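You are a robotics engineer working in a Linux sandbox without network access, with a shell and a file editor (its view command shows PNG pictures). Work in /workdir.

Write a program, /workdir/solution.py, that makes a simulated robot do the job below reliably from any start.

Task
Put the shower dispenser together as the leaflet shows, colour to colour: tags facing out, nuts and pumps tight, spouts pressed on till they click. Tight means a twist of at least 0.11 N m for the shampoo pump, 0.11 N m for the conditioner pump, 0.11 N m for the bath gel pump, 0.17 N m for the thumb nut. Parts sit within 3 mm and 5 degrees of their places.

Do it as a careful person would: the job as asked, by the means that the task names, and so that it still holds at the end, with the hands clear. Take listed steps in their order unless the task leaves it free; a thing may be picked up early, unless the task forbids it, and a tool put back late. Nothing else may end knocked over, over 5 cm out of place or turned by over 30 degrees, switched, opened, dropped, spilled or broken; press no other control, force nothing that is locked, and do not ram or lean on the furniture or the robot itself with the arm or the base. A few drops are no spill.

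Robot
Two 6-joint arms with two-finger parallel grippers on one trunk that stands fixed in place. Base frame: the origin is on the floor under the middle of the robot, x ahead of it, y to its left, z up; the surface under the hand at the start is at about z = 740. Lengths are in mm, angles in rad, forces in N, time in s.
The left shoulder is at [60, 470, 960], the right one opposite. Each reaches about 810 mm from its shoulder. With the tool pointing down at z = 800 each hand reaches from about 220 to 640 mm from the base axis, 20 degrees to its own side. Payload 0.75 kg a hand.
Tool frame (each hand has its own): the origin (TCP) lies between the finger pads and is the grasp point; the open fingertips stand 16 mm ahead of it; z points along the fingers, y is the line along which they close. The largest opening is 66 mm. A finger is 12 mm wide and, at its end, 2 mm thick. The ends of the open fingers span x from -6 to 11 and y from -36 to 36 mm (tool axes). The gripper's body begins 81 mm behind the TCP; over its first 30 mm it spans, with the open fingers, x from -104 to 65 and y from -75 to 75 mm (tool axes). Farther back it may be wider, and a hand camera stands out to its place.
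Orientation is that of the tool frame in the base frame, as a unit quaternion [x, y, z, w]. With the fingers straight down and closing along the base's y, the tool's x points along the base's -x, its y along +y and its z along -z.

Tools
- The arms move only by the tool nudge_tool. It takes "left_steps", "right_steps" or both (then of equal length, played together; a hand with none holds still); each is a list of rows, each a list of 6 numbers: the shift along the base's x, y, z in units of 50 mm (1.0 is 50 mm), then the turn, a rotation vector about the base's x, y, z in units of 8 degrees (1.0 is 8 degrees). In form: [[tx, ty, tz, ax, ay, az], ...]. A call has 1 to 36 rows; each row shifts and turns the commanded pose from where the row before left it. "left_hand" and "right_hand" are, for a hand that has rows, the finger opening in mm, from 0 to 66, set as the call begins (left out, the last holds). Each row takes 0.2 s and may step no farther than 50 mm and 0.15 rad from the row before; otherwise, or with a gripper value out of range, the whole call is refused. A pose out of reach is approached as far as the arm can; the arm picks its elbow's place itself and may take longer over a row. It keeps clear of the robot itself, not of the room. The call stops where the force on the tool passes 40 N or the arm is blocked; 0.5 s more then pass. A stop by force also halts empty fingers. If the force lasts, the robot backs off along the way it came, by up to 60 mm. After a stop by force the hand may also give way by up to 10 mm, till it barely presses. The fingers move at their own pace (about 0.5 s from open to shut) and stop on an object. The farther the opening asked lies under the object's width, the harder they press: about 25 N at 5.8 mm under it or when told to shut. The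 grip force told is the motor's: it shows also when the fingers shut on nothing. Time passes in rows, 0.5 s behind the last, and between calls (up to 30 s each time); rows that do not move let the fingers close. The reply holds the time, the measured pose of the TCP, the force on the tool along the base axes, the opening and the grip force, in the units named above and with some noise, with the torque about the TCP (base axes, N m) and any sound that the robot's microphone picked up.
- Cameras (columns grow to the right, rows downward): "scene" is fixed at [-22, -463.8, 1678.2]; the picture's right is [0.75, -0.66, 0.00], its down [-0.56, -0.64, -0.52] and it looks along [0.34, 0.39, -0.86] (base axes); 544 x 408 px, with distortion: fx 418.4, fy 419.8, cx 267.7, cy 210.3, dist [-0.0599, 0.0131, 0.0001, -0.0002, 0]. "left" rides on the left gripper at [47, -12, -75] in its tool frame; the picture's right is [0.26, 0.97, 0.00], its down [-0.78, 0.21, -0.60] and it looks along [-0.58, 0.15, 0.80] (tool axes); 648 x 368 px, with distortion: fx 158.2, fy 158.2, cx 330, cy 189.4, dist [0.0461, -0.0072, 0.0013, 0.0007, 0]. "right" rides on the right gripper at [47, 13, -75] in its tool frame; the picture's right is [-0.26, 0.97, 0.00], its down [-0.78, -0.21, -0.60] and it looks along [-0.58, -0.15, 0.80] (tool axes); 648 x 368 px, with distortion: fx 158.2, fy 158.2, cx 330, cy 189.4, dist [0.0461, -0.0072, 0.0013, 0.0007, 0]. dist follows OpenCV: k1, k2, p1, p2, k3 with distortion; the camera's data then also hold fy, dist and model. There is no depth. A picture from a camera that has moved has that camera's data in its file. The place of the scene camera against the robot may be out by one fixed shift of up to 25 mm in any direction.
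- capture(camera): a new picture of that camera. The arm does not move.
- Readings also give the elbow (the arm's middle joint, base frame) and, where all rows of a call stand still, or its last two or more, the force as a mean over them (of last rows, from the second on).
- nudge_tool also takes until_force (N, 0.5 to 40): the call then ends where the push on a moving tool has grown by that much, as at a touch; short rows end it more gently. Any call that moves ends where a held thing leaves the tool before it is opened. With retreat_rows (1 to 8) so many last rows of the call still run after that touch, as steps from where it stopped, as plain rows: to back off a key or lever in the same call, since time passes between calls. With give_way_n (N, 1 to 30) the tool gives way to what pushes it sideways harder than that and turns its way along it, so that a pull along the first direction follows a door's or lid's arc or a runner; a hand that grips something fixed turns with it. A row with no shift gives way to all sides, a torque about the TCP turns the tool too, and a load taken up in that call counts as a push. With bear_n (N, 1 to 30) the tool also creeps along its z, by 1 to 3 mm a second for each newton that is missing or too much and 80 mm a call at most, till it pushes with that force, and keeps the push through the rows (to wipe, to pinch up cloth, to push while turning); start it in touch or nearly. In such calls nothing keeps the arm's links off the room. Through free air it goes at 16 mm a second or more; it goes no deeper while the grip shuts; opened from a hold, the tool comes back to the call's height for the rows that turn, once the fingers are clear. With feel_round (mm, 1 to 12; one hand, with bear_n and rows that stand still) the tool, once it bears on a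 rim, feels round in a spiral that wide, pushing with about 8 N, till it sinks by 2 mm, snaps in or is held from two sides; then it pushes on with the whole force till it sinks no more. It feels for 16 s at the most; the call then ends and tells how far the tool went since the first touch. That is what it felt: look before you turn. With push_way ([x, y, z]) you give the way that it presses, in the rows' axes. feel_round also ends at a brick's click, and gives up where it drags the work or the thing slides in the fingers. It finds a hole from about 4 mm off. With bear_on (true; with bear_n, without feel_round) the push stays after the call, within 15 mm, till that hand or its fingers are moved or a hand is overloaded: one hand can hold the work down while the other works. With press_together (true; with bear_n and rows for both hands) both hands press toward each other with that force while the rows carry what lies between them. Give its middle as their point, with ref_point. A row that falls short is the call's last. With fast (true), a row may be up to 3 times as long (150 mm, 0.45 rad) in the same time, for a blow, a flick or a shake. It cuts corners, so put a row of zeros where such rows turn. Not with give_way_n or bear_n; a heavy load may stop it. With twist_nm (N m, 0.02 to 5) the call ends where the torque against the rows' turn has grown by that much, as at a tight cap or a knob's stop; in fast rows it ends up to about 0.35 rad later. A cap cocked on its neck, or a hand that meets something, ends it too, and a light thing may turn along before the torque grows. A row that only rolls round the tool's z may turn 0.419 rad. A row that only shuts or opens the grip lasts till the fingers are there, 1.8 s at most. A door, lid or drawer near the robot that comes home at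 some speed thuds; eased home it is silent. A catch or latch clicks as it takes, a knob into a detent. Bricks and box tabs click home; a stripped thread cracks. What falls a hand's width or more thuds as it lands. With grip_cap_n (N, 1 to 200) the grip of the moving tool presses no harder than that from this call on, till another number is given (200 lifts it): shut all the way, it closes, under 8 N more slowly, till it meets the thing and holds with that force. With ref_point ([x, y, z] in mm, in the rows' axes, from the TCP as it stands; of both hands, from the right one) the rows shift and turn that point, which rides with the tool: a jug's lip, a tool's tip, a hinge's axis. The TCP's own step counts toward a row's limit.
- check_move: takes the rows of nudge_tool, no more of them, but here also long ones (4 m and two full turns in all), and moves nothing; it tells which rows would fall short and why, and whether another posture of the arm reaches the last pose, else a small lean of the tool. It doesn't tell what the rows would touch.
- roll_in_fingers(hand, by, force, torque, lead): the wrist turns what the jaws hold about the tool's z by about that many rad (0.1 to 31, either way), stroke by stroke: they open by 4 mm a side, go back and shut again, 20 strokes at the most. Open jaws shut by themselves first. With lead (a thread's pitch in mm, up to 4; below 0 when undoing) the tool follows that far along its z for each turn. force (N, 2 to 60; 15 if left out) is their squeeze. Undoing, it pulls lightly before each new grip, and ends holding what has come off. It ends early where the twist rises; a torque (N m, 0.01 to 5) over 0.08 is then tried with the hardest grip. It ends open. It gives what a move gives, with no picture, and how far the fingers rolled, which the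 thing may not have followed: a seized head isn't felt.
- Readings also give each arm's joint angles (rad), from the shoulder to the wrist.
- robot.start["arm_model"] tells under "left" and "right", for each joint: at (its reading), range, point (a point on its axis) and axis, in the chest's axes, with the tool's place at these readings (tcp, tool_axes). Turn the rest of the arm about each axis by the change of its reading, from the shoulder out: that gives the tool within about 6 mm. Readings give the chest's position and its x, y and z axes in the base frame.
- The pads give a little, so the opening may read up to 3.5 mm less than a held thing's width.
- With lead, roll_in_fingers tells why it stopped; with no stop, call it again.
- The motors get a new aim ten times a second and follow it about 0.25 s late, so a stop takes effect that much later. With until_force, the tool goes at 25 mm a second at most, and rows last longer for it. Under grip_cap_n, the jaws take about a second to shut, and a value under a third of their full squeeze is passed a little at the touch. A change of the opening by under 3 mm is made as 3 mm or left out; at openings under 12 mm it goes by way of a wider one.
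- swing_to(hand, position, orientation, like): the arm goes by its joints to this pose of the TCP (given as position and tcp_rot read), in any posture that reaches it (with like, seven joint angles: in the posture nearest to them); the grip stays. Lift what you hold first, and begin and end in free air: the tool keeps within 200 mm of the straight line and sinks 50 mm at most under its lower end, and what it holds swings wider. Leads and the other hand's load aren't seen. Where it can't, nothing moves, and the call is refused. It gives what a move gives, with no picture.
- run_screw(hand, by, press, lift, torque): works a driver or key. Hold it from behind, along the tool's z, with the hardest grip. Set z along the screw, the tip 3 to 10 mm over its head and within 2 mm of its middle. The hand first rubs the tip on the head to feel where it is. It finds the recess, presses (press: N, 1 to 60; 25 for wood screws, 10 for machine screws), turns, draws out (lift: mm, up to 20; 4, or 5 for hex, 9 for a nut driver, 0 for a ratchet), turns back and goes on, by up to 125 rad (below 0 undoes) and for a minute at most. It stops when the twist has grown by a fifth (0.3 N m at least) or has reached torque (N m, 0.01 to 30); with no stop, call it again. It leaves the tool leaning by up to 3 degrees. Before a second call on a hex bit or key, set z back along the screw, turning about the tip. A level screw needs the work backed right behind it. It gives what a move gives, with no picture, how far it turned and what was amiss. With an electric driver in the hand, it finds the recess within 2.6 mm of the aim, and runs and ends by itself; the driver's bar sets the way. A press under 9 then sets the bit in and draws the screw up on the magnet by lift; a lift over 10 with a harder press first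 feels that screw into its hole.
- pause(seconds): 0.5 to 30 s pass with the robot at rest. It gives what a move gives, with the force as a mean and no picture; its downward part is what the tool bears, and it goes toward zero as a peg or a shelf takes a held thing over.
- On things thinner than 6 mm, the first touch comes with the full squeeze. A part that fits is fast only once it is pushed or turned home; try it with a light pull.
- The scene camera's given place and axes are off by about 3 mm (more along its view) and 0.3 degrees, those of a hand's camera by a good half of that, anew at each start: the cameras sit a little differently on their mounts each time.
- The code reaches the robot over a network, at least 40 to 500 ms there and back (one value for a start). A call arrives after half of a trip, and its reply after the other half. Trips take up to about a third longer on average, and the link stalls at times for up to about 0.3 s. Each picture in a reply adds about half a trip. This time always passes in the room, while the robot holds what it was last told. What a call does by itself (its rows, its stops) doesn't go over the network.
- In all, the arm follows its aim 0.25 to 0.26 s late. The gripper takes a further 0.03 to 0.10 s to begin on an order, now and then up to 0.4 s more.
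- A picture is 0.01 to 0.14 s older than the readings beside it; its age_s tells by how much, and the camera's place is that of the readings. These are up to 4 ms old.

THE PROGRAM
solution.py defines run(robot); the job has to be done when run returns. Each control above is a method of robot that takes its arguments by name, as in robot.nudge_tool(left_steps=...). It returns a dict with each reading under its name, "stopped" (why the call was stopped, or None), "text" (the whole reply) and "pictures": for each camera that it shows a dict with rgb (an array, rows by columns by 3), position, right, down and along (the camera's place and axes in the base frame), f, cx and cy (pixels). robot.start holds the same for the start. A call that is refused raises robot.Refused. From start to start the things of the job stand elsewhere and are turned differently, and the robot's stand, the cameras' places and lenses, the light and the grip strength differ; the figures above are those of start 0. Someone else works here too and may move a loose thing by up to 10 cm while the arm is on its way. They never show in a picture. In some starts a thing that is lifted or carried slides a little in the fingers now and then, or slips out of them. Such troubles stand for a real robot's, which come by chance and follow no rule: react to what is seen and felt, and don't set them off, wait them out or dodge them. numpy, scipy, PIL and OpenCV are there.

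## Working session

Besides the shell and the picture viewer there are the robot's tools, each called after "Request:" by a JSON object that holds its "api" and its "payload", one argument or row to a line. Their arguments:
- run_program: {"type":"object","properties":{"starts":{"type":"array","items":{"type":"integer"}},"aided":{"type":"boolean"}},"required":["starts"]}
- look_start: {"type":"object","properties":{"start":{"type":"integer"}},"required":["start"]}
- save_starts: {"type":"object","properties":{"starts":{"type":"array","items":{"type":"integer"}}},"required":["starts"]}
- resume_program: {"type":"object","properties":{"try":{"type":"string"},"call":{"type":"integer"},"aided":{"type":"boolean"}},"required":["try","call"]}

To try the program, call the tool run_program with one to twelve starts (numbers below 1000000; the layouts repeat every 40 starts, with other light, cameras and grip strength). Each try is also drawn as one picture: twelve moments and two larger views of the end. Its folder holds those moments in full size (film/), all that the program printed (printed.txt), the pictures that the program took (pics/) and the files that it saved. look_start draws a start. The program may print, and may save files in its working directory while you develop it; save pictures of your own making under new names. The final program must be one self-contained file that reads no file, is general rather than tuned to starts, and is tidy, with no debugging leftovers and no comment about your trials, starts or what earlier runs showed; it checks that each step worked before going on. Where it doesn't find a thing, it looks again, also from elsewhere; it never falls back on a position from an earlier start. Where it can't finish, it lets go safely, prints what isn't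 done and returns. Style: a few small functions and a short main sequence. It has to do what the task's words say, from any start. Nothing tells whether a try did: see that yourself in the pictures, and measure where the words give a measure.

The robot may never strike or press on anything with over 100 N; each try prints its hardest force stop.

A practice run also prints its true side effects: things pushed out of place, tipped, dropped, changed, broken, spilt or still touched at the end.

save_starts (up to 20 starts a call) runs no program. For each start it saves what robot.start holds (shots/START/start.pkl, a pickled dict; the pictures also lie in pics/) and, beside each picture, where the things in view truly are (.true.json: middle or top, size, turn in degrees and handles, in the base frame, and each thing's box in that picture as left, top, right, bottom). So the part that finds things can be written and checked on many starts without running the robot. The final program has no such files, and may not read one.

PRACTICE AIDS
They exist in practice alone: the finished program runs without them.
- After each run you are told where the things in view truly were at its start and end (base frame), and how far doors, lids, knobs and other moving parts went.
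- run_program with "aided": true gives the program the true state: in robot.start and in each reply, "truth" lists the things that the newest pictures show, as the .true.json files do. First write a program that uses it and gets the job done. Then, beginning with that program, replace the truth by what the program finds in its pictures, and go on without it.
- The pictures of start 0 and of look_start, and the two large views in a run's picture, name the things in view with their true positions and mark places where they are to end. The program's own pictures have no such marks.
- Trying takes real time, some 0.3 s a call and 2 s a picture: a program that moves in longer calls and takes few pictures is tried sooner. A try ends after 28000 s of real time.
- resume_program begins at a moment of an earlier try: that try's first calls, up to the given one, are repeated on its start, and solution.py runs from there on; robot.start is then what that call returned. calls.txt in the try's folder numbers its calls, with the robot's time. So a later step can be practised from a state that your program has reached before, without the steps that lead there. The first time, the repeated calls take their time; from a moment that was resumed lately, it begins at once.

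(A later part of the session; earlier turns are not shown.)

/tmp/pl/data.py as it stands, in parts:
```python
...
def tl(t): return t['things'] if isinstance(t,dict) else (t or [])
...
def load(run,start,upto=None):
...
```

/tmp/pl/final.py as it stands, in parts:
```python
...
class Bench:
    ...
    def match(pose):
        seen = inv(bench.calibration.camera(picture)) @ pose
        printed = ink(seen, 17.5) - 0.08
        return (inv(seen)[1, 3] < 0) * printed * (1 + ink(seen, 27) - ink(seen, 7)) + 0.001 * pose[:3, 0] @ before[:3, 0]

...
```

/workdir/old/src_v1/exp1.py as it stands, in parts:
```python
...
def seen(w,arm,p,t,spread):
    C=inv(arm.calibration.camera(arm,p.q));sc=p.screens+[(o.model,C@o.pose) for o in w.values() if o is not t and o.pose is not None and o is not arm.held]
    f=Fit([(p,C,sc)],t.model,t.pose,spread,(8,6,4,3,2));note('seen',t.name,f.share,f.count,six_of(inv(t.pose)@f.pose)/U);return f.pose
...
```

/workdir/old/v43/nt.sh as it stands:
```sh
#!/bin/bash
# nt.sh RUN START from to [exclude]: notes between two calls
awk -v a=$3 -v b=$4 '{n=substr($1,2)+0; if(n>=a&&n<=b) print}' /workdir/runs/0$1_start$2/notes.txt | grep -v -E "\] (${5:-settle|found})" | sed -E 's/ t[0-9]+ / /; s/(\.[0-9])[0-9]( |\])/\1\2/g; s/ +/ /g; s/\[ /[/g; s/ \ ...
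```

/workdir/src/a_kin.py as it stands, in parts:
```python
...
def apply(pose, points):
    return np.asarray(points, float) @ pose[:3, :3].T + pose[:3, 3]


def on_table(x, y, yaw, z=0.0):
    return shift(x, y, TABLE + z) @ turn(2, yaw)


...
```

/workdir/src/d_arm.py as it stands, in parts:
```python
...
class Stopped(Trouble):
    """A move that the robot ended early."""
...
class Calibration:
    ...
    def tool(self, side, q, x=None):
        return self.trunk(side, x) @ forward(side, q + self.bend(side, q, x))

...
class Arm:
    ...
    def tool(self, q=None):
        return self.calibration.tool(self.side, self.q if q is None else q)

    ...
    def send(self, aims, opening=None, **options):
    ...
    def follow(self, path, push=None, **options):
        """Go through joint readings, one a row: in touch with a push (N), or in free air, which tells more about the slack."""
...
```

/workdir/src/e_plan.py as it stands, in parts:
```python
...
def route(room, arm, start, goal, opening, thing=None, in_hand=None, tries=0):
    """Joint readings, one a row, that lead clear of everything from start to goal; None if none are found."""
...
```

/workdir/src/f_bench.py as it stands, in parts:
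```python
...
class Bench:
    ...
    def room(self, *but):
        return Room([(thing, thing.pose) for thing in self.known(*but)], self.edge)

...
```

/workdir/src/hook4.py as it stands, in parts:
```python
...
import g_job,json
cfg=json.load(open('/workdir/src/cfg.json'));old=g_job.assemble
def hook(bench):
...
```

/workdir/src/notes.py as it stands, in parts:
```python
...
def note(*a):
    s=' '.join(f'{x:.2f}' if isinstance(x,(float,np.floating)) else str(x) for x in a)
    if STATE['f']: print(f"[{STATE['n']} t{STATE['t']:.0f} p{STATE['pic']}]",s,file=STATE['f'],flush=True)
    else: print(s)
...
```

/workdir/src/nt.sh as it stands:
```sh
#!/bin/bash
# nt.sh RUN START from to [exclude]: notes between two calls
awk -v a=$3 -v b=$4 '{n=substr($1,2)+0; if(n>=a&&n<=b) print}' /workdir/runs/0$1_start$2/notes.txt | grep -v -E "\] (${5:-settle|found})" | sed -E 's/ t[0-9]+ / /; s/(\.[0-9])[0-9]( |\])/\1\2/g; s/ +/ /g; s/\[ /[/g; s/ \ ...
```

```bash
cd /workdir/src && cat > t.py <<'E'
from data import *
for run in (50,51,52):
    L=notes.load(run,182);k=163 if run==50 else 0
    for l in L[k:k+5]:
        r=l['r'];print(run,l['name'],r.get('time'),r.get('left_position'),r.get('left_gripper_width'),r.get('stopped'),[(t['centre'],t['tilt']) for t in tl(r.get('truth')) if t['name']=='shampoo tag'])
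E
python3 t.py | cut -c1-220
```

```text
50 nudge_tool 298.1 [293.2, 161.1, 827.7] 0.0 stopped in row 14 (left hand): the held thing left the tool; the commanded pose is now the measured one [([288.0, 396.0, 751.0], 80)]
50 nudge_tool 299.4 [293.2, 161.4, 827.4] 10.0 None [([285.0, 387.0, 745.0], 85)]
50 nudge_tool 301.5 [292.1, 162.0, 864.6] 10.0 None [([285.0, 387.0, 745.0], 85)]
50 nudge_tool 303.7 [257.5, 215.8, 913.3] 13.9 None [([285.0, 387.0, 745.0], 85)]
50 capture None None None None [([285.0, 387.0, 745.0], 85)]
51 start 298.1 [293.2, 161.0, 827.8] 0.0 stopped in row 14 (left hand): the held thing left the tool; the commanded pose is now the measured one [([288.0, 396.0, 751.0], 80)]
51 nudge_tool 299.8 [293.3, 161.0, 827.4] 10.0 None [([285.0, 387.0, 745.0], 85)]
51 nudge_tool 301.9 [292.3, 161.7, 864.3] 10.0 None [([285.0, 387.0, 745.0], 85)]
51 nudge_tool 304.1 [257.7, 216.0, 913.8] 13.9 None [([285.0, 387.0, 745.0], 85)]
51 capture None None None None [([285.0, 387.0, 745.0], 85)]
52 start 298.3 [293.0, 161.3, 825.5] 3.4 None [([296.0, 175.0, 808.0], 1)]
52 nudge_tool 299.7 [292.9, 161.5, 824.7] 10.3 None [([297.0, 175.0, 765.0], 0)]
52 nudge_tool 301.8 [289.8, 165.5, 853.1] 10.3 None [([297.0, 175.0, 765.0], 0)]
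52 nudge_tool 304.0 [257.4, 216.8, 910.6] 14.4 None [([297.0, 175.0, 765.0], 0)]
52 capture None None None None [([297.0, 175.0, 765.0], 0)]
```

```bash
cd /workdir/src && cat > hook5.py <<'E'
# practice only: lets go of parts on the way, to test the recovery
import g_job,f_bench,json,os
from g_job import *
cfg=json.load(open('/workdir/src/cfg.json'));rng=np.random.default_rng(int(os.getcwd().split('start')[-1]));seen=set();old=f_bench.move
def move(bench,arm,q,opening=None):
    p=arm.held
    if p is not None and p not in seen and q is not None:
        seen.add(p)
        path=route(bench.room(),arm,arm.q,q,arm.opening,p,arm.in_hand) if rng.random()<cfg['p'].get(type(p).__name__,0) else None
        if path:
            k=rng.integers(len(path));arm.follow(path[:k+1]);arm.send([arm.aim]*3,min(66,arm.opening+9));arm.send([arm.aim]*3,0)
            note('CHAOS',p.name,k,len(path),arm.tool()[:3,3]);arm.reply['stopped']='left the tool';raise Stopped('chaos: left the tool')
    old(bench,arm,q,opening)
f_bench.move=move
oldp=g_job.persist
def persist(bench,work,*what,attempts=6):
    try: return oldp(bench,work,*what,attempts=attempts)
    except Trouble as t:
        if work is not g_job.install: raise
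        p=what[0];note('GIVEN UP',p.name);print('GIVEN UP',p.name)
        if isinstance(p,(Refill,Plate)): raise
        for s in bench.steps:
            s[:]=[o for o in s if o is not p and not(isinstance(p,Pump) and o.name==p.name.replace('pump','spout'))]
g_job.persist=persist
E
echo '{"hook":"hook5","p":{"Tag":0.5,"Refill":0.3,"Plate":0.4,"Nut":0.4,"Pump":0.4,"Spout":0.5}}' > cfg.json
```

```text
(no output)
```

Request:
{"api": "run_program", "payload": {
  "starts": [125,126,127,128,129,130],
  "aided": true
}}

```text
start 125: the program ran to its end; ended at 2973 s after 1748 calls; force stops 3, the hardest at 49 N; side effects: none; picture: runs/053_start125/film.png
truly, at the start (base frame, mm): dispenser holder middle [388.0, 60.0, 809.0], turned -92.0 degrees; shampoo refill middle [519.0, 182.0, 809.0], turned 72.0 degrees; shampoo tag middle [410.0, 413.0, 762.0], turned -109.0 degrees; conditioner refill middle [492.0, 257.0, 809.0], turned -93.0 degrees; conditioner tag middle [358.0, 266.0, 762.0], turned -109.0 degrees; bath gel refill middle [487.0, 532.0, 809.0], turned 58.0 degrees; bath gel tag middle [384.0, 340.0, 762.0], turned -109.0 degrees; lock plate middle [273.0, 312.0, 755.0], turned -88.0 degrees; shampoo pump middle [454.0, -317.0, 755.0], turned 138.0 degrees; shampoo spout middle [291.0, -325.0, 750.0], turned 66.0 degrees; conditioner pump middle [225.0, -259.0, 751.0], turned 19.0 degrees; conditioner spout middle [272.0, -1.0, 750.0], turned 179.0 degrees; bath gel pump middle [637.0, -278.0, 751.0], turned -169.0 degrees; bath gel spout middle [515.0, -123.0, 750.0], turned -74.0 degrees; thumb nut middle [596.0, -186.0, 746.0], turned 124.0 degrees; thumb nut middle [338.0, -176.0, 746.0], turned -142.0 degrees
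truly, at the end (base frame, mm): dispenser holder middle [389.0, 51.0, 809.0], turned -93.0 degrees; shampoo refill middle [397.0, 126.0, 817.0], turned -2.0 degrees; shampoo tag middle [383.0, 276.0, 742.0], turned -106.0 degrees; conditioner refill middle [394.0, 51.0, 817.0], turned -4.0 degrees; conditioner tag middle [342.0, 53.0, 765.0], turned -93.0 degrees; bath gel refill middle [391.0, -24.0, 817.0], turned -4.0 degrees; bath gel tag middle [340.0, -21.0, 765.0], turned -93.0 degrees; lock plate middle [394.0, 50.0, 864.0], turned 88.0 degrees; shampoo pump middle [397.0, 126.0, 835.0], turned 136.0 degrees; shampoo spout middle [384.0, 127.0, 908.0], turned -95.0 degrees; conditioner pump middle [394.0, 51.0, 835.0], turned -58.0 degrees; conditioner spout middle [381.0, 52.0, 908.0], turned -93.0 degrees; bath gel pump middle [391.0, -24.0, 835.0], turned 124.0 degrees; bath gel spout middle [378.0, -23.0, 908.0], turned -94.0 degrees; thumb nut middle [355.0, 37.0, 772.0], turned -179.0 degrees; tag stand middle [364.0, 348.0, 747.0], turned -115.0 degrees
GIVEN UP shampoo tag
GIVEN UP thumb nut

start 126: the program ran to its end; ended at 2383 s after 1185 calls; force stops 0; side effects: none; picture: runs/053_start126/film.png
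truly, at the start (base frame, mm): dispenser holder middle [489.0, -42.0, 809.0], turned -82.0 degrees; shampoo refill middle [544.0, 252.0, 809.0], turned 44.0 degrees; shampoo tag middle [439.0, 319.0, 762.0], turned -97.0 degrees; conditioner refill middle [582.0, 372.0, 809.0], turned 53.0 degrees; conditioner tag middle [418.0, 164.0, 762.0], turned -97.0 degrees; bath gel refill middle [462.0, 468.0, 809.0], turned -77.0 degrees; bath gel tag middle [429.0, 241.0, 762.0], turned -97.0 degrees; lock plate middle [347.0, 250.0, 755.0], turned -88.0 degrees; shampoo pump middle [614.0, -318.0, 751.0], turned -37.0 degrees; shampoo spout middle [383.0, -452.0, 750.0], turned 57.0 degrees; conditioner pump middle [280.0, -107.0, 749.0], turned 83.0 degrees; conditioner spout middle [297.0, -305.0, 750.0], turned 13.0 degrees; bath gel pump middle [355.0, -314.0, 751.0], turned 44.0 degrees; bath gel spout middle [557.0, -456.0, 750.0], turned 80.0 degrees; thumb nut middle [363.0, -248.0, 746.0], turned -57.0 degrees; thumb nut middle [699.0, -221.0, 746.0], turned -105.0 degrees
truly, at the end (base frame, mm): dispenser holder middle [401.0, -136.0, 809.0], turned -103.0 degrees; shampoo refill middle [422.0, -64.0, 817.0], turned 167.0 degrees; shampoo tag middle [515.0, 416.0, 742.0], turned -45.0 degrees; conditioner refill middle [406.0, -137.0, 817.0], turned -14.0 degrees; conditioner tag middle [356.0, -125.0, 765.0], turned -103.0 degrees; bath gel refill middle [389.0, -210.0, 817.0], turned 167.0 degrees; bath gel tag middle [340.0, -199.0, 765.0], turned 77.0 degrees; lock plate middle [406.0, -136.0, 864.0], turned 77.0 degrees; shampoo pump middle [422.0, -64.0, 835.0], turned 33.0 degrees; shampoo spout middle [555.0, -105.0, 749.0], turned -99.0 degrees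; conditioner pump middle [406.0, -137.0, 835.0], turned -33.0 degrees; conditioner spout middle [393.0, -134.0, 908.0], turned -104.0 degrees; bath gel pump middle [389.0, -210.0, 835.0], turned 75.0 degrees; bath gel spout middle [376.0, -207.0, 908.0], turned -103.0 degrees; thumb nut middle [433.0, -12.0, 873.0], turned -127.0 degrees; thumb nut middle [331.0, -530.0, 746.0], turned 55.0 degrees
GIVEN UP shampoo tag
GIVEN UP thumb nut
GIVEN UP shampoo spout

start 127: the program ran to its end; ended at 754 s after 385 calls; force stops 2, the hardest at 40 N; side effects: none; picture: runs/053_start127/film.png
truly, at the start (base frame, mm): dispenser holder middle [393.0, -50.0, 809.0], turned -90.0 degrees; shampoo refill middle [492.0, 239.0, 809.0], turned 2.0 degrees; shampoo tag middle [346.0, 303.0, 762.0], turned -92.0 degrees; conditioner refill middle [583.0, 114.0, 809.0], turned -8.0 degrees; conditioner tag middle [341.0, 147.0, 762.0], turned -92.0 degrees; bath gel refill middle [482.0, 421.0, 809.0], turned -121.0 degrees; bath gel tag middle [343.0, 225.0, 762.0], turned -92.0 degrees; lock plate middle [265.0, 220.0, 755.0], turned -89.0 degrees; shampoo pump middle [486.0, 7.0, 751.0], turned 15.0 degrees; shampoo spout middle [273.0, -321.0, 750.0], turned -21.0 degrees; conditioner pump middle [587.0, -414.0, 751.0], turned 126.0 degrees; conditioner spout middle [246.0, -247.0, 750.0], turned -161.0 degrees; bath gel pump middle [584.0, -165.0, 751.0], turned 3.0 degrees; bath gel spout middle [282.0, -479.0, 750.0], turned -67.0 degrees; thumb nut middle [223.0, -25.0, 746.0], turned -168.0 degrees; thumb nut middle [303.0, -189.0, 746.0], turned 85.0 degrees
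truly, at the end (base frame, mm): dispenser holder middle [351.0, -53.0, 809.0], turned -102.0 degrees; shampoo refill middle [492.0, 239.0, 809.0], turned 2.0 degrees; shampoo tag middle [322.0, 30.0, 765.0], turned -103.0 degrees; conditioner refill middle [573.0, 351.0, 809.0], turned 0.0 degrees; conditioner tag middle [360.0, 86.0, 750.0], turned -104.0 degrees; bath gel refill middle [291.0, -414.0, 809.0], turned 136.0 degrees; bath gel tag middle [289.0, -117.0, 765.0], turned -102.0 degrees; lock plate middle [265.0, 220.0, 755.0], turned -89.0 degrees; shampoo pump middle [435.0, -182.0, 751.0], turned 100.0 degrees; shampoo spout middle [273.0, -321.0, 750.0], turned -21.0 degrees; conditioner pump middle [587.0, -414.0, 751.0], turned 126.0 degrees; conditioner spout middle [246.0, -247.0, 750.0], turned -161.0 degrees; bath gel pump middle [584.0, -165.0, 751.0], turned 3.0 degrees; bath gel spout middle [282.0, -479.0, 750.0], turned -67.0 degrees; thumb nut middle [570.0, 524.0, 746.0], turned 11.0 degrees; thumb nut middle [601.0, -365.0, 746.0], turned 94.0 degrees
GIVEN UP conditioner tag
GIVEN UP bath gel refill
Stopped: the right arm was stopped: stopped in row 6 (right hand): the force on the tool passed its limit at 40 N (the readings are from after the stop); the commanded pose is now the measured one. Not done: shampoo refill, conditioner refill, bath gel refill, lock plate, thumb nut, thumb nut, shampoo pump, conditioner pump, bath gel pump, shampoo spout, conditioner spout, bath gel spout

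start 128: the program ran to its end; ended at 3035 s after 1660 calls; force stops 0; side effects: none; picture: runs/053_start128/film.png
truly, at the start (base frame, mm): dispenser holder middle [384.0, 23.0, 809.0], turned -84.0 degrees; shampoo refill middle [457.0, 230.0, 809.0], turned -109.0 degrees; shampoo tag middle [361.0, 415.0, 762.0], turned -82.0 degrees; conditioner refill middle [525.0, 108.0, 809.0], turned -120.0 degrees; conditioner tag middle [382.0, 260.0, 762.0], turned -82.0 degrees; bath gel refill middle [485.0, 483.0, 809.0], turned -113.0 degrees; bath gel tag middle [372.0, 338.0, 762.0], turned -82.0 degrees; lock plate middle [251.0, 359.0, 755.0], turned -98.0 degrees; shampoo pump middle [220.0, -81.0, 751.0], turned 154.0 degrees; shampoo spout middle [519.0, -392.0, 750.0], turned -72.0 degrees; conditioner pump middle [509.0, 0.0, 751.0], turned 71.0 degrees; conditioner spout middle [237.0, -392.0, 750.0], turned 36.0 degrees; bath gel pump middle [600.0, -105.0, 751.0], turned -114.0 degrees; bath gel spout middle [339.0, -236.0, 750.0], turned -9.0 degrees; thumb nut middle [265.0, 97.0, 746.0], turned -45.0 degrees; thumb nut middle [242.0, -1.0, 746.0], turned -115.0 degrees
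truly, at the end (base frame, mm): dispenser holder middle [387.0, 27.0, 809.0], turned -85.0 degrees; shampoo refill middle [385.0, 102.0, 817.0], turned -177.0 degrees; shampoo tag middle [335.0, 97.0, 765.0], turned -85.0 degrees; conditioner refill middle [392.0, 27.0, 817.0], turned -176.0 degrees; conditioner tag middle [342.0, 22.0, 765.0], turned -85.0 degrees; bath gel refill middle [399.0, -47.0, 817.0], turned 4.0 degrees; bath gel tag middle [349.0, -53.0, 765.0], turned -85.0 degrees; lock plate middle [393.0, 29.0, 864.0], turned -85.0 degrees; shampoo pump middle [385.0, 102.0, 835.0], turned 83.0 degrees; shampoo spout middle [372.0, 101.0, 908.0], turned -86.0 degrees; conditioner pump middle [392.0, 27.0, 835.0], turned 54.0 degrees; conditioner spout middle [379.0, 26.0, 908.0], turned -85.0 degrees; bath gel pump middle [399.0, -47.0, 835.0], turned 91.0 degrees; bath gel spout middle [386.0, -48.0, 908.0], turned -86.0 degrees; thumb nut middle [363.0, -13.0, 760.0], turned 72.0 degrees; thumb nut middle [380.0, 155.0, 873.0], turned 76.0 degrees
GIVEN UP thumb nut

start 129: the program ran to its end; ended at 1802 s after 962 calls; force stops 2, the hardest at 49 N; side effects: none; picture: runs/053_start129/film.png
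truly, at the start (base frame, mm): dispenser holder middle [513.0, 4.0, 809.0], turned 57.0 degrees; shampoo refill middle [529.0, 236.0, 809.0], turned -87.0 degrees; shampoo tag middle [398.0, 391.0, 762.0], turned -86.0 degrees; conditioner refill middle [549.0, 326.0, 809.0], turned 16.0 degrees; conditioner tag middle [408.0, 236.0, 762.0], turned -86.0 degrees; bath gel refill middle [580.0, 475.0, 809.0], turned -157.0 degrees; bath gel tag middle [403.0, 313.0, 762.0], turned -86.0 degrees; lock plate middle [322.0, 257.0, 755.0], turned -89.0 degrees; shampoo pump middle [639.0, -305.0, 751.0], turned -145.0 degrees; shampoo spout middle [494.0, -461.0, 750.0], turned 50.0 degrees; conditioner pump middle [354.0, -406.0, 751.0], turned -37.0 degrees; conditioner spout middle [671.0, -447.0, 750.0], turned 38.0 degrees; bath gel pump middle [362.0, -333.0, 751.0], turned -84.0 degrees; bath gel spout middle [292.0, -138.0, 750.0], turned -33.0 degrees; thumb nut middle [477.0, -334.0, 746.0], turned 28.0 degrees; thumb nut middle [346.0, -18.0, 746.0], turned 153.0 degrees
truly, at the end (base frame, mm): dispenser holder middle [397.0, -1.0, 809.0], turned 68.0 degrees; shampoo refill middle [365.0, -69.0, 817.0], turned 67.0 degrees; conditioner refill middle [393.0, 1.0, 817.0], turned -111.0 degrees; bath gel refill middle [420.0, 71.0, 817.0], turned 68.0 degrees; bath gel tag middle [468.0, 52.0, 765.0], turned 68.0 degrees; lock plate middle [393.0, -1.0, 864.0], turned -112.0 degrees; shampoo pump middle [365.0, -69.0, 835.0], turned 68.0 degrees; shampoo spout middle [377.0, -74.0, 908.0], turned 68.0 degrees; conditioner pump middle [393.0, 1.0, 835.0], turned 82.0 degrees; conditioner spout middle [405.0, -4.0, 908.0], turned 67.0 degrees; bath gel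 pump middle [679.0, -29.0, 751.0], turned -6.0 degrees; bath gel spout middle [404.0, -492.0, 750.0], turned -88.0 degrees; thumb nut middle [440.0, 119.0, 873.0], turned 87.0 degrees; thumb nut middle [345.0, -118.0, 873.0], turned -176.0 degrees; tag stand middle [410.0, 314.0, 747.0], turned -85.0 degrees; plate rest middle [322.0, 256.0, 746.0], turned -89.0 degrees
GIVEN UP bath gel pump

start 130: the program ran to its end; ended at 885 s after 416 calls; force stops 1, the hardest at 40 N; side effects: none; picture: runs/053_start130/film.png
truly, at the start (base frame, mm): dispenser holder middle [383.0, 18.0, 809.0], turned -87.0 degrees; shampoo refill middle [473.0, 230.0, 809.0], turned 138.0 degrees; shampoo tag middle [389.0, 451.0, 762.0], turned -100.0 degrees; conditioner refill middle [466.0, 348.0, 809.0], turned 146.0 degrees; conditioner tag middle [361.0, 298.0, 762.0], turned -100.0 degrees; bath gel refill middle [646.0, 404.0, 809.0], turned -157.0 degrees; bath gel tag middle [375.0, 375.0, 762.0], turned -100.0 degrees; lock plate middle [268.0, 324.0, 755.0], turned -94.0 degrees; shampoo pump middle [510.0, 21.0, 751.0], turned -162.0 degrees; shampoo spout middle [490.0, -137.0, 750.0], turned 20.0 degrees; conditioner pump middle [593.0, 32.0, 751.0], turned -48.0 degrees; conditioner spout middle [244.0, -80.0, 750.0], turned 21.0 degrees; bath gel pump middle [430.0, -398.0, 751.0], turned 31.0 degrees; bath gel spout middle [568.0, -36.0, 750.0], turned -58.0 degrees; thumb nut middle [494.0, -34.0, 746.0], turned 157.0 degrees; thumb nut middle [356.0, -200.0, 746.0], turned 161.0 degrees
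truly, at the end (base frame, mm): dispenser holder middle [383.0, 18.0, 809.0], turned -87.0 degrees; shampoo refill middle [540.0, 459.0, 809.0], turned -180.0 degrees; shampoo tag middle [333.0, 91.0, 765.0], turned -88.0 degrees; conditioner refill middle [471.0, 424.0, 809.0], turned -180.0 degrees; conditioner tag middle [337.0, 15.0, 765.0], turned -88.0 degrees; bath gel refill middle [502.0, 278.0, 763.0], turned -11.0 degrees; bath gel tag middle [340.0, -60.0, 765.0], turned -87.0 degrees; lock plate middle [268.0, 324.0, 755.0], turned -94.0 degrees; shampoo pump middle [510.0, 21.0, 751.0], turned -162.0 degrees; shampoo spout middle [490.0, -137.0, 750.0], turned 20.0 degrees; conditioner pump middle [593.0, 32.0, 751.0], turned -48.0 degrees; conditioner spout middle [244.0, -80.0, 750.0], turned 21.0 degrees; bath gel pump middle [430.0, -398.0, 751.0], turned 31.0 degrees; bath gel spout middle [568.0, -36.0, 750.0], turned -58.0 degrees; thumb nut middle [494.0, -34.0, 746.0], turned 157.0 degrees; thumb nut middle [356.0, -200.0, 746.0], turned 161.0 degrees
GIVEN UP bath gel refill
Stopped: the bath gel refill does not go in. Not done: shampoo refill, conditioner refill, bath gel refill, lock plate, thumb nut, thumb nut, shampoo pump, conditioner pump, bath gel pump, shampoo spout, conditioner spout, bath gel spout
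```

```bash
cd /workdir/src && python3 sm.py 053
```

```text
#125/5 t2973 n1749 stirs 7 stag! ctag(0,-1,0;0,6) Rnut! H(1,-9;-1)
     conditioner tag: [97 t148 p36] chaos: left the tool
     shampoo tag: [182 t291 p55] chaos: left the tool
     shampoo tag: [206 t329 p61] chaos: left the tool
     shampoo tag: [209 t333 p61]  in row 9 (left hand): the force on the tool passed its limit at 49 N (the readings are from after the stop)
     shampoo tag: [213 t338 p62] no hand can move the shampoo tag
     shampoo tag: [254 t409 p70]  in row 2 (left hand): the force on the tool passed its limit at 40 N (the readings are from after the stop)
     shampoo tag: [258 t414 p71] no hand can move the shampoo tag
     bath gel refill: [277 t462 p74] chaos: left the tool
     bath gel refill: [293 t486 p76] chaos: left the tool
     thumb nut: [434 t706 p105] chaos: left the tool
     thumb nut: [633 t1091 p160] chaos: left the tool
     thumb nut: [718 t1234 p191] chaos: left the tool
     thumb nut: [919 t1563 p272] the thumb nut is not to be seen
     thumb nut: [1070 t1813 p326] the thumb nut is not to be seen
     thumb nut: [1216 t2052 p380] the thumb nut is not to be seen
     thumb nut: [1367 t2291 p434] the thumb nut is not to be seen
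     bath gel pump: [1518 t2580 p454] the bath gel pump does not go in
     bath gel pump: [1533 t2602 p456] the bath gel pump does not go in
     shampoo spout: [1615 t2738 p467] the right arm finds no clear way
     shampoo spout: [1619 t2747 p467] chaos: left the tool
     shampoo spout: [1650 t2805 p472]  in row 4 (right hand): the force on the tool passed its limit at 46 N (the readings are from after the stop)
     >> GIVEN UP shampoo tag
GIVEN UP thumb nut
#126/6 t2383 n1186 stirs 13 stag! btag(0,1,0;-180,0) sspout! Rnut(2,-0,23;0,179) H(-88,-94;-21)
     holder: [66 t120 p26] chaos: left the tool
     bath gel tag: [110 t197 p31] chaos: left the tool
     bath gel tag: [143 t274 p46] the bath gel tag does not stay where it is seen
     bath gel tag: [175 t343 p61] the bath gel tag does not stay where it is seen
     shampoo tag: [259 t491 p81] chaos: left the tool
     shampoo tag: [303 t562 p90] the fingers did not shut as they should
     shampoo tag: [315 t583 p92] the fingers did not shut as they should
     shampoo tag: [328 t604 p94] the fingers did not shut as they should
     shampoo tag: [337 t622 p96] the fingers did not shut as they should
     shampoo tag: [359 t668 p104] the fingers did not shut as they should
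     lock plate: [456 t831 p121] chaos: left the tool
     thumb nut: [556 t1016 p135] the thumb nut is not between the fingers
     thumb nut: [594 t1092 p140] chaos: left the tool
     thumb nut: [609 t1114 p144]  in row 6 (right hand): the held thing left the tool
     thumb nut: [635 t1206 p154] the thumb nut does not stay where it is seen
     thumb nut: [650 t1248 p156] the fingers did not shut as they should
     thumb nut: [678 t1379 p165] the thumb nut does not stay where it is seen
     thumb nut: [745 t1555 p176] the thumb nut does not go in
     bath gel pump: [856 t1774 p187] chaos: left the tool
     shampoo spout: [1014 t2062 p210] chaos: left the tool
     shampoo spout: [1022 t2075 p213] no hand can move the shampoo spout
     shampoo spout: [1055 t2147 p217] the fingers did not shut as they should
     shampoo spout: [1060 t2158 p218] no hand can move the shampoo spout
     shampoo spout: [1086 t2207 p224] no hand can move the shampoo spout
     shampoo spout: [1094 t2222 p227] no hand can move the shampoo spout
     bath gel spout: [1150 t2324 p237] chaos: left the tool
     >> GIVEN UP shampoo tag
GIVEN UP thumb nut
GIVEN UP shampoo spout
#127/7 t754 n386 stirs 6 13 missing H(-42,-3;-12)
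     holder: [68 t144 p27] chaos: left the tool
     holder: [100 t213 p32] chaos: left the tool
     conditioner tag: [149 t293 p43] chaos: left the tool
     conditioner tag: [157 t303 p46] no hand can move the conditioner tag
     conditioner tag: [191 t379 p53] no hand can move the conditioner tag
     conditioner tag: [199 t392 p56] no hand can move the conditioner tag
     conditioner tag: [207 t406 p59] no hand can move the conditioner tag
     conditioner tag: [215 t419 p62] no hand can move the conditioner tag
     shampoo tag: [240 t461 p70] chaos: left the tool
     bath gel refill: [284 t524 p80] chaos: left the tool
     bath gel refill: [315 t588 p92] the fingers did not shut as they should
     bath gel refill: [350 t663 p98] the bath gel refill does not go in
     bath gel refill: [370 t722 p99] the bath gel refill does not go in
     bath gel refill: [374 t733 p99]  in row 5 (right hand): the force on the tool passed its limit at 40 N (the readings are from after the stop)
     bath gel refill: [378 t741 p99]  in row 6 (right hand): the force on the tool passed its limit at 40 N (the readings are from after the stop)
     >> GIVEN UP conditioner tag
GIVEN UP bath gel refill
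Stopped: the right arm was stopped: stop
#128/8 t3035 n1661 stirs 29 Rnut! H(3,4;-1)
     bath gel tag: [83 t150 p29] chaos: left the tool
     bath gel tag: [112 t219 p41] the bath gel tag does not stay where it is seen
     bath gel tag: [149 t317 p57] the bath gel tag does not stay where it is seen
     conditioner tag: [201 t423 p69] chaos: left the tool
     conditioner tag: [248 t519 p78] the conditioner tag does not go in
     shampoo tag: [282 t564 p85] chaos: left the tool
     shampoo tag: [320 t650 p92] the shampoo tag does not go in
     shampoo tag: [342 t707 p93] the shampoo tag does not go in
     shampoo tag: [344 t715 p93]  in row 21 (left hand): the held thing left the tool
     thumb nut: [579 t1139 p133] chaos: left the tool
     thumb nut: [730 t1402 p187] the thumb nut is not to be seen
     thumb nut: [873 t1640 p241] the thumb nut is not to be seen
     thumb nut: [1021 t1890 p295] the thumb nut is not to be seen
     thumb nut: [1168 t2138 p349] the thumb nut is not to be seen
     thumb nut: [1316 t2384 p403] the thumb nut is not to be seen
     shampoo spout: [1537 t2810 p429] the right arm finds no clear way
     shampoo spout: [1541 t2822 p429] chaos: left the tool
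     bath gel spout: [1620 t2960 p443] chaos: left the tool
     >> GIVEN UP thumb nut
#129/9 t1802 n963 stirs 13 stag(-1,-1,0;-180,180) bpump! bspout! H(-116,-5;11)
     shampoo tag: [97 t160 p32] chaos: left the tool
     shampoo tag: [105 t171 p35] no hand can move the shampoo tag
     shampoo tag: [183 t330 p47]  in row 2 (left hand): the force on the tool passed its limit at 41 N (the readings are from after the stop)
     shampoo tag: [187 t335 p48] no hand can move the shampoo tag
     shampoo tag: [195 t347 p51] no hand can move the shampoo tag
     bath gel refill: [392 t703 p101] the fingers did not shut as they should
     lock plate: [434 t764 p108] chaos: left the tool
     thumb nut: [480 t837 p117] chaos: left the tool
     thumb nut: [564 t1010 p128]  in row 13 (left hand): the held thing left the tool
     bath gel pump: [684 t1218 p139] chaos: left the tool
     bath gel pump: [704 t1280 p146] no hand can move the bath gel pump
     bath gel pump: [735 t1338 p149]  in row 5 (right hand): the held thing left the tool
     bath gel pump: [739 t1348 p150] no hand can move the bath gel pump
     bath gel pump: [742 t1361 p150]  in row 29 (right hand): the force on the tool passed its limit at 49 N (the readings are from after the stop)
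     bath gel pump: [746 t1370 p151] no hand can move the bath gel pump
     conditioner pump: [751 t1386 p152] the holder is not where it was
     >> GIVEN UP bath gel pump
#130/10 t885 n417 stirs 20 12 missing
     bath gel tag: [67 t124 p27] chaos: left the tool
     shampoo tag: [205 t368 p67] chaos: left the tool
     bath gel refill: [251 t441 p79] chaos: left the tool
     bath gel refill: [262 t464 p82]  in row 5 (right hand): the force on the tool passed its limit at 40 N (the readings are from after the stop)
     bath gel refill: [331 t648 p100] the bath gel refill does not go in
     bath gel refill: [351 t706 p101] the bath gel refill does not go in
     bath gel refill: [389 t807 p105] the bath gel refill does not go in
     bath gel refill: [409 t866 p106] the bath gel refill does not go in
     >> GIVEN UP bath gel refill
Stopped: the bath gel refill does not go in. Not done: shampoo re
```

```bash
cd /workdir/src && export OMP_NUM_THREADS=1; cat > ch.py <<'E'
# ch.py RUN: where dropped parts landed
from data import *
import glob,sys,re
for d in sorted(glob.glob(f'/workdir/runs/0{sys.argv[1]}_start*/')):
    s=d.split('start')[-1][:-1];L=notes.load(sys.argv[1],s)
    for line in open(d+'notes.txt'):
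        m=re.match(r'\[(\d+) .*CHAOS (\D+) (\d+) (\d+) (.*)',line)
        if m:
            n=int(m[1])-L[1]['n']+1;T=[tl(l['r'].get('truth')) for l in L[n+3:n+12]];H=[t for x in T for t in x if t['name']=='dispenser holder'][0];H=on_table(*H['centre'][:2],H['yaw']*DEG)
            e=next((c for x in T if (c:=[t for t in x if t['name']==m[2]])),[])
            print(s,m[1],m[2],m[3],m[4],np.array(m[5].strip('[] ').split(),float).round(),[(t['centre'],t['tilt'],'H',apply(inv(H),t['centre']).round().tolist()) for t in e if abs(t['centre'][2]-873)>1])
E
python3 ch.py 53 | sed 's/\.0//g; s/\. / /g'
```

```text
125 97 conditioner tag 3 11 [365 241 923.] [([388, 240, 742], 90, 'H', [-180, -6, 2])]
125 182 shampoo tag 5 14 [406 218 932.] [([389, 275, 745], 80, 'H', [-215, -7, 5])]
125 206 conditioner refill 2 13 [478 321 933.] [([443, 320, 812], 22, 'H', [-262, 46, 72])]
125 277 bath gel spout 30 39 [ 416 -433  967.] [([435, -414, 750], 0, 'H', [461, 68, 10])]
125 293 bath gel refill 5 20 [541 353 931.] [([593, 499, 763], 90, 'H', [-459, 178, 23])]
125 434 thumb nut 15 26 [361  38 923.] [([596, -186, 746], 0, 'H', [225, 217, 6]), ([357, 37, 772], 91, 'H', [15, -33, 32])]
125 633 conditioner pump 13 21 [ 318 -400  818.] [([375, -437, 751], 83, 'H', [488, 3, 11])]
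125 718 bath gel pump 0 14 [ 616 -251  817.] [([638, -296, 751], 83, 'H', [338, 261, 11])]
125 1619 shampoo spout 6 19 [ 305 -177  862.] [([333, -135, 749], 86, 'H', [189, -46, 9])]
126 66 conditioner pump 1 18 [ 372 -141  845.] [([296, -106, 751], 82, 'H', [37, -200, 11])]
126 110 bath gel tag 14 15 [318 -87 830.] [([329, -92, 761], 46, 'H', [65, -36, 21])]
126 259 shampoo tag 1 10 [442 262 831.] [([471, 247, 742], 90, 'H', [-300, -83, 2])]
126 456 lock plate 2 29 [338 246 906.] [([347, 248, 755], 0, 'H', [-239, -191, 15])]
126 594 thumb nut 2 14 [ 659 -203  853.] [([666, -206, 746], 0, 'H', [-8, 310, 6])]
126 856 bath gel pump 1 19 [ 394 -323  839.] [([343, -292, 751], 83, 'H', [232, 78, 11])]
126 1014 shampoo spout 19 29 [ 488 -151  938.] [([555, -105, 749], 86, 'H', [-37, 163, 9])]
126 1150 bath gel spout 3 28 [ 543 -435  904.] [([551, -442, 750], 0, 'H', [264, 215, 10])]
127 68 thumb nut 10 18 [ 528 -369  901.] [([223, -25, 746], 0, 'H', [-25, -170, 6]), ([601, -365, 746], 0, 'H', [315, 208, 6])]
127 100 shampoo pump 4 21 [ 537 -202  903.] [([435, -182, 751], 83, 'H', [109, 109, 11])]
127 149 conditioner tag 3 10 [341  83 876.] [([360, 85, 750], 90, 'H', [-137, -20, 10])]
127 240 shampoo tag 6 11 [344  60 912.] [([345, 72, 770], 0, 'H', [-121, -32, 30])]
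127 284 bath gel refill 6 23 [ 510  330 1012.] [([463, 454, 769], 90, 'H', [-519, 4, 29])]
128 83 bath gel tag 13 15 [364 -27 844.] [([371, -25, 785], 0, 'H', [46, -18, 45])]
128 201 conditioner tag 6 14 [373  77 963.] [([342, 239, 742], 90, 'H', [-219, -19, 2])]
128 282 shampoo tag 3 15 [400 288 885.] [([401, 298, 757], 0, 'H', [-272, 46, 17])]
128 579 thumb nut 15 26 [375 -23 961.] []
128 1541 shampoo spout 18 25 [ 267   85 1017.] [([204, 127, 750], 0, 'H', [-116, -174, 10])]
128 1620 bath gel spout 11 44 [ 373 -165  893.] [([390, -170, 750], 0, 'H', [197, -14, 10])]
129 97 shampoo tag 7 41 [ 397  377 1066.] [([428, 379, 746], 78, 'H', [349, 45, 6])]
129 434 lock plate 2 10 [323 254 907.] [([329, 252, 755], 0, 'H', [169, 157, 15])]
129 480 thumb nut 9 18 [ 538 -125  899.] [([533, -137, 746], 0, 'H', [-104, -187, 6]), ([434, -460, 746], 0, 'H', [-439, -228, 6])]
129 684 bath gel pump 24 25 [ 422  101 1040.] [([679, -29, 751], 83, 'H', [49, -276, 11])]
130 67 bath gel tag 7 19 [426 260 914.] [([434, 282, 742], 90, 'H', [-261, 65, 2])]
130 205 shampoo tag 1 17 [402 412 840.] [([400, 412, 757], 0, 'H', [-393, 38, 17])]
130 251 bath gel refill 15 16 [390 -58 937.] [([411, -34, 826], 33, 'H', [53, 25, 86])]
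```

```bash
cd /workdir/src && X='settle|learn|edges|remoteness|holder unseen'; ./nt.sh 53 125 97 262 "$X" | cut -c1-135
```

```text
[97 p36] CHAOS conditioner tag 3 11 [364.5 240.6 922.9]
[97 p36] TROUBLE chaos: left the tool
[103 p38] found conditioner tag [0.5 1.] [393.8 261.5 741.5 -21.0 -116.0 115.8]
[105 p39] locate conditioner tag 0.9 67 [15.4 -29.9 -0.5 0.0 -0.2 -84.7] TRUE [1.4 0.3 1.] yaw -0 tilt 90
[105 p39] ink -1 0.00
[105 p39] chose conditioner tag left 19.4 50 [260. -121.7 748.5] 18.0 0
[107 p40] locate conditioner tag 0.9 85 [0.6 -0.4 0.3 0.1 0.0 -0.3] TRUE [1.1 -0.4 0.7] yaw -180 tilt 90
[113 p40] grasp 50 48.8 32.9 [-0.1 -0.8 -0.8 -0.0 -0.1 -0.0]
[115 p41] in hand conditioner tag [-0.0 -0.0 -0.0 0.0 -0.1 -0.2]
[118 p41] set down [1.8 -0.4 0.3 -0.1 -0.3 0.0]
[123 p42] locate conditioner tag 0.7 81 [-1.6 1.4 -0.2 -0.0 0.1 0.1] TRUE [1. 0.1 -0.1] yaw 0 tilt 90
[123 p42] ink -1 -0.00
[123 p42] chose conditioner tag right 16.9 50 [260. -70. 746.5] 56.0 0
[125 p43] locate conditioner tag 0.7 100 [-0.4 1.6 -0.0 0.0 -0.1 0.1] TRUE [2.1 0.6 -0.] yaw 0 tilt 90
[129 p43] grasp 50 48.6 32.7 [0.5 1.2 0.7 -0.2 0.1 0.0]
[131 p44] in hand conditioner tag [-0.6 0.0 -0.0 -0.0 -0.0 0.0]
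[134 p44] set down [0.9 1.1 0.2 0.0 -0.1 -0.3]
[139 p45] locate conditioner tag 1.0 90 [-0.0 -0.8 -0.0 -1.1 0.1 0.3] TRUE [0.5 0.6 -0.2] yaw -1 tilt 0
[139 p45] ink -1 0.24
[139 p45] chose conditioner tag left 1.5 5 [344.8 56.8 748.] 0.0 0
[142 p46] locate conditioner tag 0.9 90 [-1.5 -1.2 0.2 1.2 -0.1 -0.9] TRUE [-1.2 2.1 -0.5] yaw 0 tilt 0
[146 p46] grasp 5 3.4 32.7 [0.4 0.0 1.2 -0.1 -0.1 -0.0]
[148 p47] in hand conditioner tag [1.8 0.0 -0.0 0.2 3.1 -0.1]
[150 p48] in hand conditioner tag [0.3 -0.1 0.0 0.0 -0.5 -0.2]
[150 p48] hover TRUE [-0.5 0.4 -0.2] yaw -1 tilt 3
[159 p48] sink [0.3 -0.1 0.8 -0.0 -0.2 -0.0]
[160 p49] in hand conditioner tag [0.0 -0.0 0. 0. -0.0 -0.0]
[160 p49] passed 0.2 TRUE [-0.2 0.4 -0.6] yaw -1 tilt 1
[162 p49] placed TRUE [0.6 0.3 0.] yaw -1 tilt 0
[165 p51] seat conditioner tag 0.4 24 [-0.4 0.4 0.0 -0.1 -0.0 -0.4] TRUE [0.6 0.3 0.] yaw -1 tilt 0
[167 p52] seat conditioner tag 0.5 25 [-0.3 0.3 0.0 -0.0 -0.0 -0.5] TRUE [0.6 0.3 0.] yaw -1 tilt 0
[167 p52] ===== shampoo tag real 220
[169 p53] locate shampoo tag 1.0 59 [0.1 1.1 -0.1 -0.0 -0.0 -1.3] TRUE [2.3 2.6 -1.3] yaw -0 tilt 0
[169 p53] ink -1 0.31
[169 p53] chose shampoo tag left 1.4 5 [349.1 131.3 748.] 0.0 0
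[171 p54] locate shampoo tag 1.0 57 [-0.5 -1.3 0.0 0.0 -0.1 0.5] TRUE [0.8 3.1 -1.3] yaw -1 tilt 0
[177 p54] grasp 5 3.4 33.2 [0.4 0.3 0.0 0.0 -0.0 0.0]
[179 p55] in hand shampoo tag [1.1 -0.1 0.1 -0.0 -0.0 -0.0]
[182 p55] CHAOS shampoo tag 5 14 [405.6 218.4 932.2]
[182 p55] TROUBLE chaos: left the tool
[188 p57] found shampoo tag [0.8 0.9] [409.9 263.9 742.2 55.7 -86.7 -86.4]
[190 p58] locate shampoo tag 1.0 58 [0.4 0.8 0.1 -0.2 0.5 -0.0] TRUE [2.5 1. 2.5] yaw -180 tilt 80
[190 p58] ink -1 0.00
[190 p58] blocked shampoo tag by conditioner refill
[190 p58] chose conditioner refill left 4.5 46 [330. 490. 746.5] 0.0 0
[192 p59] locate conditioner refill 0.9 124 [3.1 1.3 0.0 -0.1 0.0 16.4] TRUE [4.3 2.5 1.1] yaw 180 tilt 0
[192 p59] chose conditioner refill left 4.4 46 [330. 490. 746.5] 0.0 0
[194 p60] locate conditioner refill 1.0 142 [0.9 -1.7 -0.0 0.2 -0.1 0.0] TRUE [2.2 1.7 1.1] yaw 180 tilt 0
[201 p60] grasp 46 45.6 33.2 [1.0 0.2 0.2 -0.0 0.0 -0.1]
[203 p61] in hand conditioner refill [0.9 -0.0 -0.0 -0.1 0.1 -0.1]
[206 p61] CHAOS conditioner refill 2 13 [477.8 320.7 932.8]
[206 p61] TROUBLE chaos: left the tool
[209 p61] STOPPED stopped in row 9 (left hand): the force on the tool passed its limit at 49 N (the readings are from after the stop)
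[209 p61] TROUBLE the left arm was stopped: stopped in row 9 (left hand): the force on the tool passed its limit at 49 N (the readings 
[213 p62] locate shampoo tag 0.9 49 [-6.3 -0.7 -0.9 -0.3 0.7 6.1] TRUE [2.2 0.3 0.6] yaw 1 tilt 90
[213 p62] ink -1 -0.01
[213 p62] TROUBLE no hand can move the shampoo tag
[215 p62] chose shampoo refill left 4.3 46 [330. 490. 746.5] 0.0 0
[217 p63] locate shampoo refill 0.9 139 [2.3 0.0 -0.3 0.0 -0.2 -2.0] TRUE [3.6 0.8 1.1] yaw 90 tilt 0
[223 p63] grasp 46 45.6 32.9 [0.4 0.3 0. -0.1 0.1 -0.0]
[225 p64] in hand shampoo refill [-0.4 -0.1 0.0 0.5 -0.1 0.0]
[228 p64] set down [-0.2 0.2 -0.3 -0.0 -0.2 -0.1]
[230 p64] chose conditioner spout left 4.7 24 [553.0 420. 746.5] 0.0 0
[232 p65] locate conditioner spout 0.9 99 [3.3 -2.6 -0.0 -0.0 -0.0 1.1] TRUE [-0.9 -0. -0.] yaw -1 tilt 0
[236 p65] grasp 24 22.4 33.2 [0.3 0.0 -0.0 -0.1 0.4 0.1]
[238 p66] in hand conditioner spout [0.3 -0.0 0.1 -0. -0.3 0.4]
[241 p66] set down [-1.1 -0.5 -0.2 0. 0.2 -0.0]
[247 p68] found shampoo tag [0.7 0.8] [371.9 279.0 741.8 -58.1 84.5 -84.5]
[249 p69] locate shampoo tag 0.9 52 [1.3 -1.5 -0.5 -0.3 0.4 3.4] TRUE [2.1 0.4 0.9] yaw 1 tilt 90
[249 p69] ink -1 0.00
[249 p69] chose shampoo tag left 15.7 50 [260. -18.2 748.5] 6.0 0
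[251 p70] locate shampoo tag 1.0 70 [0.2 -0.2 0.1 0.1 -0.1 0.4] TRUE [1. -0.9 0.7] yaw -180 tilt 90
[254 p70] STOPPED stopped in row 2 (left hand): the force on the tool passed its limit at 40 N (the readings are from after the stop)
[254 p70] TROUBLE the left arm was stopped: stopped in row 2 (left hand): the force on the tool passed its limit at 40 N (the readings 
[258 p71] locate shampoo tag 1.0 52 [0.1 0.0 -0.6 -0.2 0.4 -0.1] TRUE [-7.6 -7.3 1.5] yaw 2 tilt 90
[258 p71] ink -1 -0.00
[258 p71] TROUBLE no hand can move the shampoo tag
[258 p71] GIVEN UP shampoo tag
[258 p71] ===== bath gel refill real 323
[260 p71] chose bath gel spout right 8.3 24 [495.7 -429.2 746.5] 0.0 0
```

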